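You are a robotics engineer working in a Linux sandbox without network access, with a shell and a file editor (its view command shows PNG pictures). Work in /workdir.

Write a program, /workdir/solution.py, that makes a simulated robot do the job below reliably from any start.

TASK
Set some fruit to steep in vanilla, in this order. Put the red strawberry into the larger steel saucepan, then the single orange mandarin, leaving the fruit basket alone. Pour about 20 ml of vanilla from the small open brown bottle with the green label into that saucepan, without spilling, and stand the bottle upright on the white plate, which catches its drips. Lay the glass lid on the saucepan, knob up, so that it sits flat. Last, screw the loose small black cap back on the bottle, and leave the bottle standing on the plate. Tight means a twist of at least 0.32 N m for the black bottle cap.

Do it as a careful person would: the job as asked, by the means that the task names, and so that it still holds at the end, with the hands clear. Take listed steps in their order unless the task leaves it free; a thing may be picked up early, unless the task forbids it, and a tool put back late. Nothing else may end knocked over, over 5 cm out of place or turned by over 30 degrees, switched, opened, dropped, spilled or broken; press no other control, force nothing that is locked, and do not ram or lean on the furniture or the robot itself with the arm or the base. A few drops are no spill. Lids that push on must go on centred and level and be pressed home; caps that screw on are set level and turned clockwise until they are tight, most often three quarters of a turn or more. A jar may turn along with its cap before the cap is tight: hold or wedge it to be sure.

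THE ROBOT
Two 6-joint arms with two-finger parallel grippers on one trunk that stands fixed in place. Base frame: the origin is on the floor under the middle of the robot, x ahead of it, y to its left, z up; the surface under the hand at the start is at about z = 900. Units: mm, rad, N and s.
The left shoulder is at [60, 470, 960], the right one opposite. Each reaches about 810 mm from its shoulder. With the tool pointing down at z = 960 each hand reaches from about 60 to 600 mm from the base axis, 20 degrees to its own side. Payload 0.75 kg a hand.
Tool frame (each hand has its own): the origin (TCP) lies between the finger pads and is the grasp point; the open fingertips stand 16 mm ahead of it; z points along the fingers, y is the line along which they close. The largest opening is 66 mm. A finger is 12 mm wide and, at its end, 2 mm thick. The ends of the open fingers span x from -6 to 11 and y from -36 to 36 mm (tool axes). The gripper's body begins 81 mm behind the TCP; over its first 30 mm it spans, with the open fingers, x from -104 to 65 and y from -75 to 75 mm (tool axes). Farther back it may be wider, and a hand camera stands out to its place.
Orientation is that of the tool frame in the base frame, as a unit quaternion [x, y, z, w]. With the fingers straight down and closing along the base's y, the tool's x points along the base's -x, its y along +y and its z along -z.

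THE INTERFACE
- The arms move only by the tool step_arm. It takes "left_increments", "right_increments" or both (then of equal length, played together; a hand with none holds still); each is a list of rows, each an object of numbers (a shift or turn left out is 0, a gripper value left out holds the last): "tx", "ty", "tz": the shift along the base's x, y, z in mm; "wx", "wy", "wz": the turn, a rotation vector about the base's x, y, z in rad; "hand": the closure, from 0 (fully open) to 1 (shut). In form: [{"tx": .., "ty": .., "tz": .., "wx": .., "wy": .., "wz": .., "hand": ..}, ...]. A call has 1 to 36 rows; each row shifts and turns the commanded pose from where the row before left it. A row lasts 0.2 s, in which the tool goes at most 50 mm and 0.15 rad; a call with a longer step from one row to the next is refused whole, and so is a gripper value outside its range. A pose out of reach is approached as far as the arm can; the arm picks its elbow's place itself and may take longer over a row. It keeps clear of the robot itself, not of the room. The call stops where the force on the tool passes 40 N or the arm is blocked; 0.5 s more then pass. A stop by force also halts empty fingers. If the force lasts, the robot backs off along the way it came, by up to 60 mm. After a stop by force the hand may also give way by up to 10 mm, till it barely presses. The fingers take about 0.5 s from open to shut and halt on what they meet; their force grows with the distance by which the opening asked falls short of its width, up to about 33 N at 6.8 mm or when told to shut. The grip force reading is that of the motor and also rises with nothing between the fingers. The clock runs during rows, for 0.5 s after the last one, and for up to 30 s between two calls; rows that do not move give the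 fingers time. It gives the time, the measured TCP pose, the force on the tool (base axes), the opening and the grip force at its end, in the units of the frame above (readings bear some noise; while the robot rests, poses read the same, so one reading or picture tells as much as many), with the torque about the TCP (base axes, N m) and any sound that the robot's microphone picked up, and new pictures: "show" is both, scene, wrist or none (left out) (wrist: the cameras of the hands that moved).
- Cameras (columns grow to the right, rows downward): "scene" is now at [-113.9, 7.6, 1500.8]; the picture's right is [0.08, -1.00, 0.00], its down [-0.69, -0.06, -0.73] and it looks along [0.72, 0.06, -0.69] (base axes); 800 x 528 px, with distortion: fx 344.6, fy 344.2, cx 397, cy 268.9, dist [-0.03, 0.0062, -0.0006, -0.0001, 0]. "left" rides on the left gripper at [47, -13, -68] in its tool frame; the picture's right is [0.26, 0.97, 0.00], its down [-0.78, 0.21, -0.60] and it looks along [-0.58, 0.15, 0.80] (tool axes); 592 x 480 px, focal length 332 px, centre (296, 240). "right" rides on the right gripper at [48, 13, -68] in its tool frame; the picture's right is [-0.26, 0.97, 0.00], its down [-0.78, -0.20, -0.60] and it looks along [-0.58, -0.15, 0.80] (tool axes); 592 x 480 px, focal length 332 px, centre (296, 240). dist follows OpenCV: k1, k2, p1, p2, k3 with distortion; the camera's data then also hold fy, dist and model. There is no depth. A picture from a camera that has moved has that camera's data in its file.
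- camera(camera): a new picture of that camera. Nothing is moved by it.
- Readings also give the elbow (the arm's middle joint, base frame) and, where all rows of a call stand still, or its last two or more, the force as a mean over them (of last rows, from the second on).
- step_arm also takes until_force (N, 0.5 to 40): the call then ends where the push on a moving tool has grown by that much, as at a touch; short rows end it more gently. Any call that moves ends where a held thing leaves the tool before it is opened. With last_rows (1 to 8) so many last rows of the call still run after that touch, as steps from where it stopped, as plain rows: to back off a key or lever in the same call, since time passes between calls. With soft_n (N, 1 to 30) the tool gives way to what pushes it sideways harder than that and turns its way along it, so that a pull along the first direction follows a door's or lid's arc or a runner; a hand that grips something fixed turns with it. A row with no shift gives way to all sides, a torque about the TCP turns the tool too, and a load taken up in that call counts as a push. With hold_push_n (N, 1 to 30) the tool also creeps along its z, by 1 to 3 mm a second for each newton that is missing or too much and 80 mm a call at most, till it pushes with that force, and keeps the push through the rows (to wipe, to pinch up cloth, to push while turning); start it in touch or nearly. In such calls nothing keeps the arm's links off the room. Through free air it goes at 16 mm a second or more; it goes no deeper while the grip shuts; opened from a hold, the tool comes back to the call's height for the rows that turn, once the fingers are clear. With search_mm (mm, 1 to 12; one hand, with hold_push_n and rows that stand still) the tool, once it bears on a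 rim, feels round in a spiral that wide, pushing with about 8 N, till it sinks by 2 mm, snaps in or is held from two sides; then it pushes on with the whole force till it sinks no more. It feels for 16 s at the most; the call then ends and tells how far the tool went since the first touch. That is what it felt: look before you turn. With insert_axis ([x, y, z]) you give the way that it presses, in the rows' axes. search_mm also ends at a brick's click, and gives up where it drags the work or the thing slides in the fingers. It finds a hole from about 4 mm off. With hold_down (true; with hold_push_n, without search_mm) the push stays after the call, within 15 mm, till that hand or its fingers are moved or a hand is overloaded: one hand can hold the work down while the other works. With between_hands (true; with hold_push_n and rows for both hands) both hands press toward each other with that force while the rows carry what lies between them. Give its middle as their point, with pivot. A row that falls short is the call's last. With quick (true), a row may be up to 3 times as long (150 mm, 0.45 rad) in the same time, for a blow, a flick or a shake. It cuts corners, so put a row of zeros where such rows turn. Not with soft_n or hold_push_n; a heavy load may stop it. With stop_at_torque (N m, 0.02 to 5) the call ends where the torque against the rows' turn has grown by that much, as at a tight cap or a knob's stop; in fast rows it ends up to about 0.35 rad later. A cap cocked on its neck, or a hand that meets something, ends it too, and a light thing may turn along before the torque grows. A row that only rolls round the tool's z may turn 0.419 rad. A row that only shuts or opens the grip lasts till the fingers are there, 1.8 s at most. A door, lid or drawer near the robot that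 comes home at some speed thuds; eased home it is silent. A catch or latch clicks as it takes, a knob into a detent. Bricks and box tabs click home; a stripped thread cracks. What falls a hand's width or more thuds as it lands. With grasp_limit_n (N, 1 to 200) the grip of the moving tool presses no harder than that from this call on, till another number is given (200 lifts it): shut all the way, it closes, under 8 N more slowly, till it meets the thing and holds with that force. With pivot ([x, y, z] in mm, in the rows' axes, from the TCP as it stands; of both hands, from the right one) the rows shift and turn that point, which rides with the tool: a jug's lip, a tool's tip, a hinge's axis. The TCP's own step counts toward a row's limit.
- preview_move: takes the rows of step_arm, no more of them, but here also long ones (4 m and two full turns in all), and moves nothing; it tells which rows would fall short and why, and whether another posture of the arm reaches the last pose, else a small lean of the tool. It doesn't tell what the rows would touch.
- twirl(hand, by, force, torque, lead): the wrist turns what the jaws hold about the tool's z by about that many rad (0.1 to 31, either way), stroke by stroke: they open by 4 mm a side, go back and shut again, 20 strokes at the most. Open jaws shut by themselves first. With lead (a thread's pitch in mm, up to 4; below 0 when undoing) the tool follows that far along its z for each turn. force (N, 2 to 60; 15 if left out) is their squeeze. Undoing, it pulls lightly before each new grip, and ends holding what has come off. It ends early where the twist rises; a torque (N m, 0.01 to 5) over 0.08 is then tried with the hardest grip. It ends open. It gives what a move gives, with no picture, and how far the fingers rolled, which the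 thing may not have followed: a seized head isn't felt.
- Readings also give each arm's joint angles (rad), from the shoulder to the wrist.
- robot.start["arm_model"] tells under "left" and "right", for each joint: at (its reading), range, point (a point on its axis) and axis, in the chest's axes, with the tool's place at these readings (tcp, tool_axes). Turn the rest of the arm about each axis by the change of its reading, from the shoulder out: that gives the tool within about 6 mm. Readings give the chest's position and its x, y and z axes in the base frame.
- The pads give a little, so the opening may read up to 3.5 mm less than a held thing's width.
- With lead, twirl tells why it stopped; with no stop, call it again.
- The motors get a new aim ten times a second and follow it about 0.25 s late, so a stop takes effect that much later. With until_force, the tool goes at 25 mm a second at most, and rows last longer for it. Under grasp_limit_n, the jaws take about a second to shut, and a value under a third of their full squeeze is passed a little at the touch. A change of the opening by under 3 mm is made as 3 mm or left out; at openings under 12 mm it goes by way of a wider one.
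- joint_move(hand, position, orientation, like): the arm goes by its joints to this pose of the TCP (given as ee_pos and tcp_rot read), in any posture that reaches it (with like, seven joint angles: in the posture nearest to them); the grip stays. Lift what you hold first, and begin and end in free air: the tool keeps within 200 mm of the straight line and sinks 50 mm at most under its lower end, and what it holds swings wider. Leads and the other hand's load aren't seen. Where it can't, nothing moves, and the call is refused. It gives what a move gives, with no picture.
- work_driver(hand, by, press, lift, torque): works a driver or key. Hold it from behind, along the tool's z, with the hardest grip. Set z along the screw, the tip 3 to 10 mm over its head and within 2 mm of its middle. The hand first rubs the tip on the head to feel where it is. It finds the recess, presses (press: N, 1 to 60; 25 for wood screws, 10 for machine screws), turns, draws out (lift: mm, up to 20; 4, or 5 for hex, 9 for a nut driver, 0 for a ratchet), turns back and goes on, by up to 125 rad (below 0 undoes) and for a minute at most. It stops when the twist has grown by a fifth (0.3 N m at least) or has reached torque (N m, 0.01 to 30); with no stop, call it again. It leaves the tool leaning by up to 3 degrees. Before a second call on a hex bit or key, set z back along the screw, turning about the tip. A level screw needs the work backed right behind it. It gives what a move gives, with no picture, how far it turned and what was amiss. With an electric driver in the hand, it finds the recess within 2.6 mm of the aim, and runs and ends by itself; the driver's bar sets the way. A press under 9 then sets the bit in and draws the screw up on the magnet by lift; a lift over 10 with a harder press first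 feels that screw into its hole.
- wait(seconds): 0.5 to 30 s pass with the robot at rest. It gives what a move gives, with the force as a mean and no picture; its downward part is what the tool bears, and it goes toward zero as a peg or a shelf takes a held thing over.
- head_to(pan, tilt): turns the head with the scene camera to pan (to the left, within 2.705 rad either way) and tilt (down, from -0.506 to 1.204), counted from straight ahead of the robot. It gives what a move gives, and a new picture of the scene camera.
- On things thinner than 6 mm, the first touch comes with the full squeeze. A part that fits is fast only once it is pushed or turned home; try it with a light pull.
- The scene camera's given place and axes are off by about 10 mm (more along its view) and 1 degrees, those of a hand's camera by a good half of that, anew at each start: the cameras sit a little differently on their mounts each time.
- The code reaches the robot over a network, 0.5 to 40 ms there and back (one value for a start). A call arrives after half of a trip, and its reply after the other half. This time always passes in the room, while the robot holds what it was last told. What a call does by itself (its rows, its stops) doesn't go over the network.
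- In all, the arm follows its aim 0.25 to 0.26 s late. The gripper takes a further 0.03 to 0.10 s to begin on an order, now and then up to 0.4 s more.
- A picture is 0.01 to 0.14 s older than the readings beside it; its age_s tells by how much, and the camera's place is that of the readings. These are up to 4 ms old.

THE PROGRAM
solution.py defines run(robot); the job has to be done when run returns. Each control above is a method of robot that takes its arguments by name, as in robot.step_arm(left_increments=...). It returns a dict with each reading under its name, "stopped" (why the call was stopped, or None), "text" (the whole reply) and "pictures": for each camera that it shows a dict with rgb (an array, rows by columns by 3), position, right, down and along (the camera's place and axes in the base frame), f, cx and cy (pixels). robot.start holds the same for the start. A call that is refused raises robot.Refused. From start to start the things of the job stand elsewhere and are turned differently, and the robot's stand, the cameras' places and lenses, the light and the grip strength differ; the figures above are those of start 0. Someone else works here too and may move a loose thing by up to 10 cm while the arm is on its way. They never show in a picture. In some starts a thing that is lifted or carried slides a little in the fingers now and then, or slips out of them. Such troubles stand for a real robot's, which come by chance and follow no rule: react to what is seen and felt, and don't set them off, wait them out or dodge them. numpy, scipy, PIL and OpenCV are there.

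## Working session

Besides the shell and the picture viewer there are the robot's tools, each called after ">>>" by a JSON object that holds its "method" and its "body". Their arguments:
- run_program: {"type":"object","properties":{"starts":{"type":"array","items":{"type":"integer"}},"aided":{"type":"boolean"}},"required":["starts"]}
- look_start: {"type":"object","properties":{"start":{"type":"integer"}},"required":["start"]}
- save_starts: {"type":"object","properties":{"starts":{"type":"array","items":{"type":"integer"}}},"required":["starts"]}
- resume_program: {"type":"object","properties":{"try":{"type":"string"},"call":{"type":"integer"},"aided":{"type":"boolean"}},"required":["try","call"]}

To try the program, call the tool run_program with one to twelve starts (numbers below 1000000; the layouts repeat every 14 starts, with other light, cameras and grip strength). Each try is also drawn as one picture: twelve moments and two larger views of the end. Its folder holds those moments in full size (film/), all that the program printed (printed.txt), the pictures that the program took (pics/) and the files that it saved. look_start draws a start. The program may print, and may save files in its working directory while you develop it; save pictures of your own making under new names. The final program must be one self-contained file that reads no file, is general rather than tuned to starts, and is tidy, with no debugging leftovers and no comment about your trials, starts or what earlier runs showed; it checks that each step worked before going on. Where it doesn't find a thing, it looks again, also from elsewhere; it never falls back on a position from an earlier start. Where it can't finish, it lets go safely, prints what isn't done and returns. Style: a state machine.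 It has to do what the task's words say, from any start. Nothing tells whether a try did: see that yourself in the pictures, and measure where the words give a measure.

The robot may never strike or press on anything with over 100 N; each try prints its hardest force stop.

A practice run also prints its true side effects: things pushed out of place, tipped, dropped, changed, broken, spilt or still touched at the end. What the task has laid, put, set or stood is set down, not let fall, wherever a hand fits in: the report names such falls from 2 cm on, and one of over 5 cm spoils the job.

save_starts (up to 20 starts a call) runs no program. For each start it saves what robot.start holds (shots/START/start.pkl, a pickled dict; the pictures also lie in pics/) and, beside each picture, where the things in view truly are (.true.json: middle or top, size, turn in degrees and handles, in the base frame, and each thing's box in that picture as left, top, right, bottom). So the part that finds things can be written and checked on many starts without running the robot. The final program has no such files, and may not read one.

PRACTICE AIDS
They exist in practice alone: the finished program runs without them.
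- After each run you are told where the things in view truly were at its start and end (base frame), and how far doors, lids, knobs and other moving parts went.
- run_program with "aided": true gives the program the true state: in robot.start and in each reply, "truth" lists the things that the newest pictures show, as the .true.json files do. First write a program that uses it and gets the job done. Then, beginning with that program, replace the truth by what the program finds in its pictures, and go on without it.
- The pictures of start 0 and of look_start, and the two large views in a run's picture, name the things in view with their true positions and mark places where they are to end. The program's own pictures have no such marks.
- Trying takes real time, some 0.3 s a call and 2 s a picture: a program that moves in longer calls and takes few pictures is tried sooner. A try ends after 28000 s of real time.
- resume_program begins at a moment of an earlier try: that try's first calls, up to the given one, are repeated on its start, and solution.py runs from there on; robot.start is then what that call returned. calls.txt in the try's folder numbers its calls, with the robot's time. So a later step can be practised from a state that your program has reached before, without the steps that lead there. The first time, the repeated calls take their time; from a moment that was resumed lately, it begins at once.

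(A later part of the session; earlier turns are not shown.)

>>> {"method": "run_program", "body": {"starts": [10,12,3,17,31,8], "aided": true}}

```text
start 10: the program ran to its end; ended at 342 s after 226 calls; force stops 0; side effects: vanilla bottle tipped; spilled 49 ml or g; vanilla bottle is still touched; something was spilt; picture: runs/038_start10/film.png
truly, at the start (base frame, mm): strawberry middle [452.0, -222.0, 922.0], turned 25.0 degrees; saucepan middle [693.0, 30.0, 949.0], turned 0.0 degrees; mandarin middle [560.0, 188.0, 923.0], turned 16.0 degrees; vanilla extract bottle middle [529.0, -199.0, 962.0], turned 172.0 degrees; side plate middle [395.0, -10.0, 910.0], turned -90.0 degrees; saucepan lid middle [365.0, 228.0, 929.0], turned 87.0 degrees; silicone spatula middle [430.0, 500.0, 906.0], turned -90.0 degrees; black bottle cap middle [395.0, -62.0, 914.0], turned -90.0 degrees
truly, at the end (base frame, mm): strawberry middle [563.0, 104.0, 922.0], turned 14.0 degrees; saucepan middle [654.0, 42.0, 949.0], turned -5.0 degrees; mandarin middle [542.0, 12.0, 928.0], turned 20.0 degrees; vanilla extract bottle middle [433.0, -447.0, 1070.0], turned 163.0 degrees; side plate middle [395.0, -10.0, 910.0], turned -90.0 degrees; saucepan lid middle [365.0, 228.0, 929.0], turned 87.0 degrees; ramekin middle [650.0, -410.0, 923.0], turned -90.0 degrees; silicone spatula middle [430.0, 500.0, 906.0], turned -90.0 degrees; whisk middle [730.0, -290.0, 927.0], turned 3.0 degrees; ramekin middle [780.0, -420.0, 923.0], turned -90.0 degrees; teaspoon middle [680.0, -200.0, 907.0], turned -4.0 degrees; black bottle cap middle [395.0, -62.0, 914.0], turned -90.0 degrees; top baking drawer middle [495.0, 365.0, 756.0], slid to 0.0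 (shut 0.0, open 380.0)
truly, parts that move: hob power key slides from 0 (shut) to 2 (open) mm: -0 at the start, -0 to -0 on the way, -0 at the end; hob plus key slides from 0 (shut) to 2 (open) mm: -0 at the start, -0 to -0 on the way, -0 at the end; top baking drawer slides from 0 (shut) to 380 (open) mm: 0 at the start, 0 to 0 on the way, 0 at the end; dial turns from 0 (shut) to 355 (open) degrees: 0 at the start, 0 to 0 on the way, 0 at the end; second baking drawer slides from 0 (shut) to 380 (open) mm: 0 at the start, 0 to 0 on the way, 0 at the end
sim 342 s, real 966 s

start 12: the program ran to its end; ended at 372 s after 259 calls; force stops 0; side effects: vanilla bottle tipped; spilled 32 ml or g; vanilla bottle is still touched; something was spilt; picture: runs/038_start12/film.png
truly, at the start (base frame, mm): strawberry middle [412.0, -211.0, 922.0], turned -156.0 degrees; saucepan middle [693.0, 30.0, 949.0], turned 0.0 degrees; mandarin middle [551.0, 203.0, 923.0], turned 80.0 degrees; vanilla extract bottle middle [480.0, -210.0, 962.0], turned 73.0 degrees; side plate middle [371.0, -1.0, 910.0], turned 94.0 degrees; saucepan lid middle [376.0, 243.0, 929.0], turned -5.0 degrees; silicone spatula middle [430.0, 500.0, 906.0], turned -90.0 degrees; black bottle cap middle [367.0, 51.0, 914.0], turned 94.0 degrees
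truly, at the end (base frame, mm): strawberry middle [578.0, 3.0, 926.0], turned 19.0 degrees; saucepan middle [666.0, 63.0, 949.0], turned 3.0 degrees; mandarin middle [619.0, 30.0, 935.0], turned 148.0 degrees; vanilla extract bottle middle [435.0, -449.0, 1071.0], turned -129.0 degrees; side plate middle [371.0, -1.0, 910.0], turned 94.0 degrees; saucepan lid middle [376.0, 243.0, 929.0], turned -5.0 degrees; ramekin middle [650.0, -410.0, 923.0], turned -90.0 degrees; silicone spatula middle [430.0, 500.0, 906.0], turned -90.0 degrees; whisk middle [730.0, -290.0, 927.0], turned 3.0 degrees; ramekin middle [780.0, -420.0, 923.0], turned -90.0 degrees; teaspoon middle [680.0, -200.0, 907.0], turned -4.0 degrees; top baking drawer middle [495.0, 365.0, 756.0], slid to 0.0 (shut 0.0, open 380.0)
truly, parts that move: hob power key slides from 0 (shut) to 2 (open) mm: -0 at the start, -0 to -0 on the way, -0 at the end; hob plus key slides from 0 (shut) to 2 (open) mm: -0 at the start, -0 to -0 on the way, -0 at the end; top baking drawer slides from 0 (shut) to 380 (open) mm: 0 at the start, 0 to 0 on the way, 0 at the end; dial turns from 0 (shut) to 355 (open) degrees: 0 at the start, 0 to 0 on the way, 0 at the end; back right ring key slides from 0 (shut) to 2 (open) mm: -0 at the start, -0 to -0 on the way, -0 at the end; second baking drawer slides from 0 (shut) to 380 (open) mm: 0 at the start, 0 to 0 on the way, 0 at the end
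draw_pan: the pan is not where it was
sim 372 s, real 1043 s

start 3: the program ran to its end; ended at 344 s after 224 calls; force stops 8, the hardest at 40 N; side effects: vanilla bottle tipped; spilled 55 ml or g; vanilla bottle is still touched; something was spilt; picture: runs/038_start3/film.png
truly, at the start (base frame, mm): strawberry middle [320.0, -243.0, 922.0], turned -131.0 degrees; saucepan middle [693.0, 30.0, 949.0], turned 0.0 degrees; mandarin middle [566.0, 181.0, 923.0], turned 89.0 degrees; vanilla extract bottle middle [500.0, -159.0, 962.0], turned 170.0 degrees; side plate middle [395.0, -10.0, 910.0], turned -90.0 degrees; saucepan lid middle [371.0, 237.0, 929.0], turned 81.0 degrees; silicone spatula middle [430.0, 500.0, 906.0], turned -90.0 degrees; ramekin middle [650.0, -410.0, 923.0], turned -90.0 degrees; hob power key middle [644.0, 505.0, 903.0], slid to -0.0 (shut 0.0, open 2.0); hob plus key middle [644.0, 542.0, 903.0], slid to -0.0 (shut 0.0, open 2.0); hob minus key middle [644.0, 570.0, 903.0], slid to -0.0 (shut 0.0, open 2.0)
truly, at the end (base frame, mm): strawberry middle [589.0, 57.0, 920.0], turned -99.0 degrees; saucepan middle [658.0, 34.0, 949.0], turned -5.0 degrees; mandarin middle [530.0, 56.0, 928.0], turned 161.0 degrees; vanilla extract bottle middle [440.0, -446.0, 1074.0], turned -179.0 degrees; side plate middle [395.0, -10.0, 910.0], turned -90.0 degrees; saucepan lid middle [371.0, 237.0, 929.0], turned 81.0 degrees; ramekin middle [650.0, -410.0, 923.0], turned -90.0 degrees; silicone spatula middle [430.0, 500.0, 906.0], turned -90.0 degrees; whisk middle [730.0, -290.0, 927.0], turned 3.0 degrees; ramekin middle [780.0, -420.0, 923.0], turned -90.0 degrees; teaspoon middle [680.0, -200.0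, 907.0], turned -4.0 degrees; hob power key middle [644.0, 505.0, 903.0], slid to -0.0 (shut 0.0, open 2.0); hob plus key middle [644.0, 542.0, 903.0], slid to -0.0 (shut 0.0, open 2.0); hob minus key middle [644.0, 570.0, 903.0], slid to -0.0 (shut 0.0, open 2.0); black bottle cap middle [395.0, -62.0, 914.0], turned -90.0 degrees; back right ring key middle [644.0, 607.0, 903.0], slid to -0.0 (shut 0.0, open 2.0)
truly, parts that move: hob power key slides from 0 (shut) to 2 (open) mm: -0 at the start, -0 to -0 on the way, -0 at the end; hob plus key slides from 0 (shut) to 2 (open) mm: -0 at the start, -0 to -0 on the way, -0 at the end; hob minus key slides from 0 (shut) to 2 (open) mm: -0 at the start, -0 to -0 on the way, -0 at the end; back right ring key slides from 0 (shut) to 2 (open) mm: -0 at the start, -0 to -0 on the way, -0 at the end; top baking drawer slides from 0 (shut) to 380 (open) mm: 0 at the start, 0 to 0 on the way, 0 at the end; front right ring key slides from 0 (shut) to 2 (open) mm: -0 at the start, -0 to -0 on the way, -0 at the end; dial turns from 0 (shut) to 355 (open) degrees: 0 at the start, 0 to 0 on the way, 0 at the end; back left ring key slides from 0 (shut) to 2 (open) mm: -0 at the start, -0 to -0 on the way, -0 at the end
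sim 344 s, real 828 s

start 17: the program ran to its end; ended at 393 s after 220 calls; force stops 8, the hardest at 40 N; side effects: vanilla bottle tipped; spilled 23 ml or g; something was spilt; picture: runs/038_start17/film.png
truly, at the start (base frame, mm): strawberry middle [320.0, -243.0, 922.0], turned -131.0 degrees; saucepan middle [693.0, 30.0, 949.0], turned 0.0 degrees; mandarin middle [566.0, 181.0, 923.0], turned 89.0 degrees; vanilla extract bottle middle [500.0, -159.0, 962.0], turned 170.0 degrees; side plate middle [395.0, -10.0, 910.0], turned -90.0 degrees; saucepan lid middle [371.0, 237.0, 929.0], turned 81.0 degrees; silicone spatula middle [430.0, 500.0, 906.0], turned -90.0 degrees; black bottle cap middle [395.0, -62.0, 914.0], turned -90.0 degrees
truly, at the end (base frame, mm): strawberry middle [623.0, 27.0, 927.0], turned -87.0 degrees; saucepan middle [659.0, 35.0, 949.0], turned -5.0 degrees; mandarin middle [577.0, 40.0, 928.0], turned 102.0 degrees; vanilla extract bottle middle [545.0, -101.0, 925.0], turned 156.0 degrees; side plate middle [395.0, -10.0, 910.0], turned -90.0 degrees; saucepan lid middle [371.0, 237.0, 929.0], turned 81.0 degrees; silicone spatula middle [430.0, 500.0, 906.0], turned -90.0 degrees; ramekin middle [650.0, -410.0, 923.0], turned -90.0 degrees; hob power key middle [644.0, 505.0, 903.0], slid to -0.0 (shut 0.0, open 2.0); hob plus key middle [644.0, 542.0, 903.0], slid to -0.0 (shut 0.0, open 2.0); hob minus key middle [644.0, 570.0, 903.0], slid to -0.0 (shut 0.0, open 2.0); back right ring key middle [644.0, 607.0, 903.0], slid to -0.0 (shut 0.0, open 2.0); top baking drawer middle [495.0, 365.0, 756.0], slid to 0.0 (shut 0.0, open 380.0); front right ring key middle [644.0, 633.0,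 903.0], slid to -0.0 (shut 0.0, open 2.0); black bottle cap middle [395.0, -62.0, 914.0], turned -90.0 degrees; whisk middle [730.0, -290.0, 927.0], turned 3.0 degrees
truly, parts that move: hob power key slides from 0 (shut) to 2 (open) mm: -0 at the start, -0 to -0 on the way, -0 at the end; hob plus key slides from 0 (shut) to 2 (open) mm: -0 at the start, -0 to -0 on the way, -0 at the end; hob minus key slides from 0 (shut) to 2 (open) mm: -0 at the start, -0 to -0 on the way, -0 at the end; back right ring key slides from 0 (shut) to 2 (open) mm: -0 at the start, -0 to -0 on the way, -0 at the end; top baking drawer slides from 0 (shut) to 380 (open) mm: 0 at the start, 0 to 0 on the way, 0 at the end; front right ring key slides from 0 (shut) to 2 (open) mm: -0 at the start, -0 to -0 on the way, -0 at the end; back left ring key slides from 0 (shut) to 2 (open) mm: -0 at the start, -0 to -0 on the way, -0 at the end; dial turns from 0 (shut) to 355 (open) degrees: 0 at the start, 0 to 0 on the way, 0 at the end
pour: the right arm was stopped: stopped in row 4 (right hand): the held thing left the tool; the commanded pose is now the measured one
take_bottle: the bottle is not where it was
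take_bottle: the bottle is not where it was
take_bottle: the bottle is not where it was
take_bottle: the bottle is not where it was
take_bottle: the bottle is not where it was
take_bottle: the bottle is not where it was
Not done: pour the vanilla; stand the bottle on the plate; lay the lid on the saucepan; screw the cap on; leave the bottle on the plate.
sim 393 s, real 840 s

start 31: the program ran to its end; ended at 392 s after 269 calls; force stops 12, the hardest at 40 N; side effects: vanilla bottle tipped; spilled 33 ml or g; vanilla bottle is still touched; something was spilt; strawberry does not stay where it was left; picture: runs/038_start31/film.png
truly, at the start (base frame, mm): strawberry middle [320.0, -243.0, 922.0], turned -131.0 degrees; saucepan middle [693.0, 30.0, 949.0], turned 0.0 degrees; mandarin middle [566.0, 181.0, 923.0], turned 89.0 degrees; vanilla extract bottle middle [500.0, -159.0, 962.0], turned 170.0 degrees; side plate middle [395.0, -10.0, 910.0], turned -90.0 degrees; saucepan lid middle [371.0, 237.0, 929.0], turned 81.0 degrees; silicone spatula middle [430.0, 500.0, 906.0], turned -90.0 degrees; black bottle cap middle [395.0, -62.0, 914.0], turned -90.0 degrees
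truly, at the end (base frame, mm): strawberry middle [582.0, 97.0, 921.0], turned -78.0 degrees; saucepan middle [658.0, 28.0, 949.0], turned -7.0 degrees; mandarin middle [565.0, -8.0, 928.0], turned 172.0 degrees; vanilla extract bottle middle [434.0, -449.0, 1076.0], turned -177.0 degrees; side plate middle [395.0, -10.0, 910.0], turned -90.0 degrees; saucepan lid middle [371.0, 237.0, 929.0], turned 81.0 degrees; ramekin middle [650.0, -410.0, 923.0], turned -90.0 degrees; silicone spatula middle [430.0, 500.0, 906.0], turned -90.0 degrees; whisk middle [730.0, -290.0, 927.0], turned 3.0 degrees; ramekin middle [780.0, -420.0, 923.0], turned -90.0 degrees; teaspoon middle [680.0, -200.0, 907.0], turned -4.0 degrees; black bottle cap middle [395.0, -62.0, 914.0], turned -90.0 degrees; top baking drawer middle [495.0, 365.0, 756.0], slid to 0.0 (shut 0.0, open 380.0)
truly, parts that move: hob power key slides from 0 (shut) to 2 (open) mm: -0 at the start, -0 to -0 on the way, -0 at the end; hob plus key slides from 0 (shut) to 2 (open) mm: -0 at the start, -0 to -0 on the way, -0 at the end; hob minus key slides from 0 (shut) to 2 (open) mm: -0 at the start, -0 to -0 on the way, -0 at the end; top baking drawer slides from 0 (shut) to 380 (open) mm: 0 at the start, 0 to 0 on the way, 0 at the end; dial turns from 0 (shut) to 355 (open) degrees: 0 at the start, 0 to 0 on the way, 0 at the end; back right ring key slides from 0 (shut) to 2 (open) mm: -0 at the start, -0 to -0 on the way, -0 at the end; second baking drawer slides from 0 (shut) to 380 (open) mm: 0 at the start, 0 to 0 on the way, 0 at the end
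sim 392 s, real 974 s

start 8: the program ran to its end; ended at 346 s after 238 calls; force stops 0; side effects: vanilla bottle tipped; spilled 34 ml or g; vanilla bottle is still touched; something was spilt; picture: runs/038_start8/film.png
truly, at the start (base frame, mm): strawberry middle [424.0, -285.0, 922.0], turned -128.0 degrees; saucepan middle [693.0, -20.0, 949.0], turned 0.0 degrees; mandarin middle [569.0, 125.0, 923.0], turned 4.0 degrees; vanilla extract bottle middle [541.0, -335.0, 962.0], turned 170.0 degrees; side plate middle [373.0, -114.0, 910.0], turned 18.0 degrees; saucepan lid middle [390.0, 205.0, 929.0], turned 176.0 degrees; silicone spatula middle [430.0, 450.0, 906.0], turned -90.0 degrees; black bottle cap middle [422.0, -98.0, 914.0], turned 18.0 degrees
truly, at the end (base frame, mm): strawberry middle [507.0, -36.0, 921.0], turned 35.0 degrees; saucepan middle [652.0, -32.0, 949.0], turned 5.0 degrees; mandarin middle [560.0, -82.0, 928.0], turned -75.0 degrees; vanilla extract bottle middle [426.0, -452.0, 1064.0], turned 107.0 degrees; side plate middle [373.0, -114.0, 910.0], turned 18.0 degrees; saucepan lid middle [390.0, 205.0, 929.0], turned 176.0 degrees; ramekin middle [650.0, -460.0, 923.0], turned -90.0 degrees; silicone spatula middle [430.0, 450.0, 906.0], turned -90.0 degrees; whisk middle [730.0, -340.0, 927.0], turned 3.0 degrees; teaspoon middle [680.0, -250.0, 907.0], turned -4.0 degrees; ramekin middle [780.0, -470.0, 923.0], turned -90.0 degrees; black bottle cap middle [422.0, -98.0, 914.0], turned 18.0 degrees; hob plus key middle [644.0, 492.0, 903.0], slid to -0.0 (shut 0.0, open 2.0); hob minus key middle [644.0, 520.0, 903.0], slid to -0.0 (shut 0.0, open 2.0); back right ring key middle [644.0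, 557.0, 903.0], slid to -0.0 (shut 0.0, open 2.0); spoon middle [690.0, -185.0, 909.0], turned 2.0 degrees
truly, parts that move: hob power key slides from 0 (shut) to 2 (open) mm: -0 at the start, -0 to -0 on the way, -0 at the end; hob plus key slides from 0 (shut) to 2 (open) mm: -0 at the start, -0 to -0 on the way, -0 at the end; hob minus key slides from 0 (shut) to 2 (open) mm: -0 at the start, -0 to -0 on the way, -0 at the end; back right ring key slides from 0 (shut) to 2 (open) mm: -0 at the start, -0 to -0 on the way, -0 at the end; front right ring key slides from 0 (shut) to 2 (open) mm: -0 at the start, -0 to -0 on the way, -0 at the end; back left ring key slides from 0 (shut) to 2 (open) mm: -0 at the start, -0 to -0 on the way, -0 at the end; front left ring key slides from 0 (shut) to 2 (open) mm: -0 at the start, -0 to -0 on the way, -0 at the end; top baking drawer slides from 0 (shut) to 380 (open) mm: 0 at the start, 0 to 0 on the way, 0 at the end
sim 346 s, real 964 s
```

```bash
cd /workdir; ls dev dev/parts; wc -l dev/parts/*
```

```text
dev:
an.sh
an1.py
an2.py
an3.py
devkit.py
e10.py
e11.py
e12.py
e13.py
e14.py
e15.py
e16.py
e17.py
e18.py
e19.py
e2.py
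e20.py
e21.py
e22.py
e23.py
e3.py
e4.py
e5.py
e6.py
e7.py
e8.py
e9.py
ed.sh
exp.sh
fing.pkl
fing.py
kin0.py
lg.sh
lib.py
mont.py
offl.py
parts
sub.py
t1.py
t10.py
t11.py
t12.py
t13.py
t14.py
t15.py
t16.py
t17.py
t18.py
t19.py
t2.py
t20.py
t21.py
t22.py
t23.py
t24.py
t25.py
t26.py
t27.py
t28.py
t29.py
t3.py
t4.py
t40.py
t41.py
t42.py
t43.py
t44.py
t45.py
t5.py
t6.py
t7.py
t8.py
t8b.py
t9.py
v.py

dev/parts:
10_geometry.py
20_pictures.py
30_map.py
40_things.py
45_room.py
50_arms.py
55_plans.py
57_gauge.py
60_job.py
65_states.py
   152 dev/parts/10_geometry.py
   145 dev/parts/20_pictures.py
   173 dev/parts/30_map.py
   348 dev/parts/40_things.py
   120 dev/parts/45_room.py
   268 dev/parts/50_arms.py
   323 dev/parts/55_plans.py
    34 dev/parts/57_gauge.py
   310 dev/parts/60_job.py
   605 dev/parts/65_states.py
  2478 total
```

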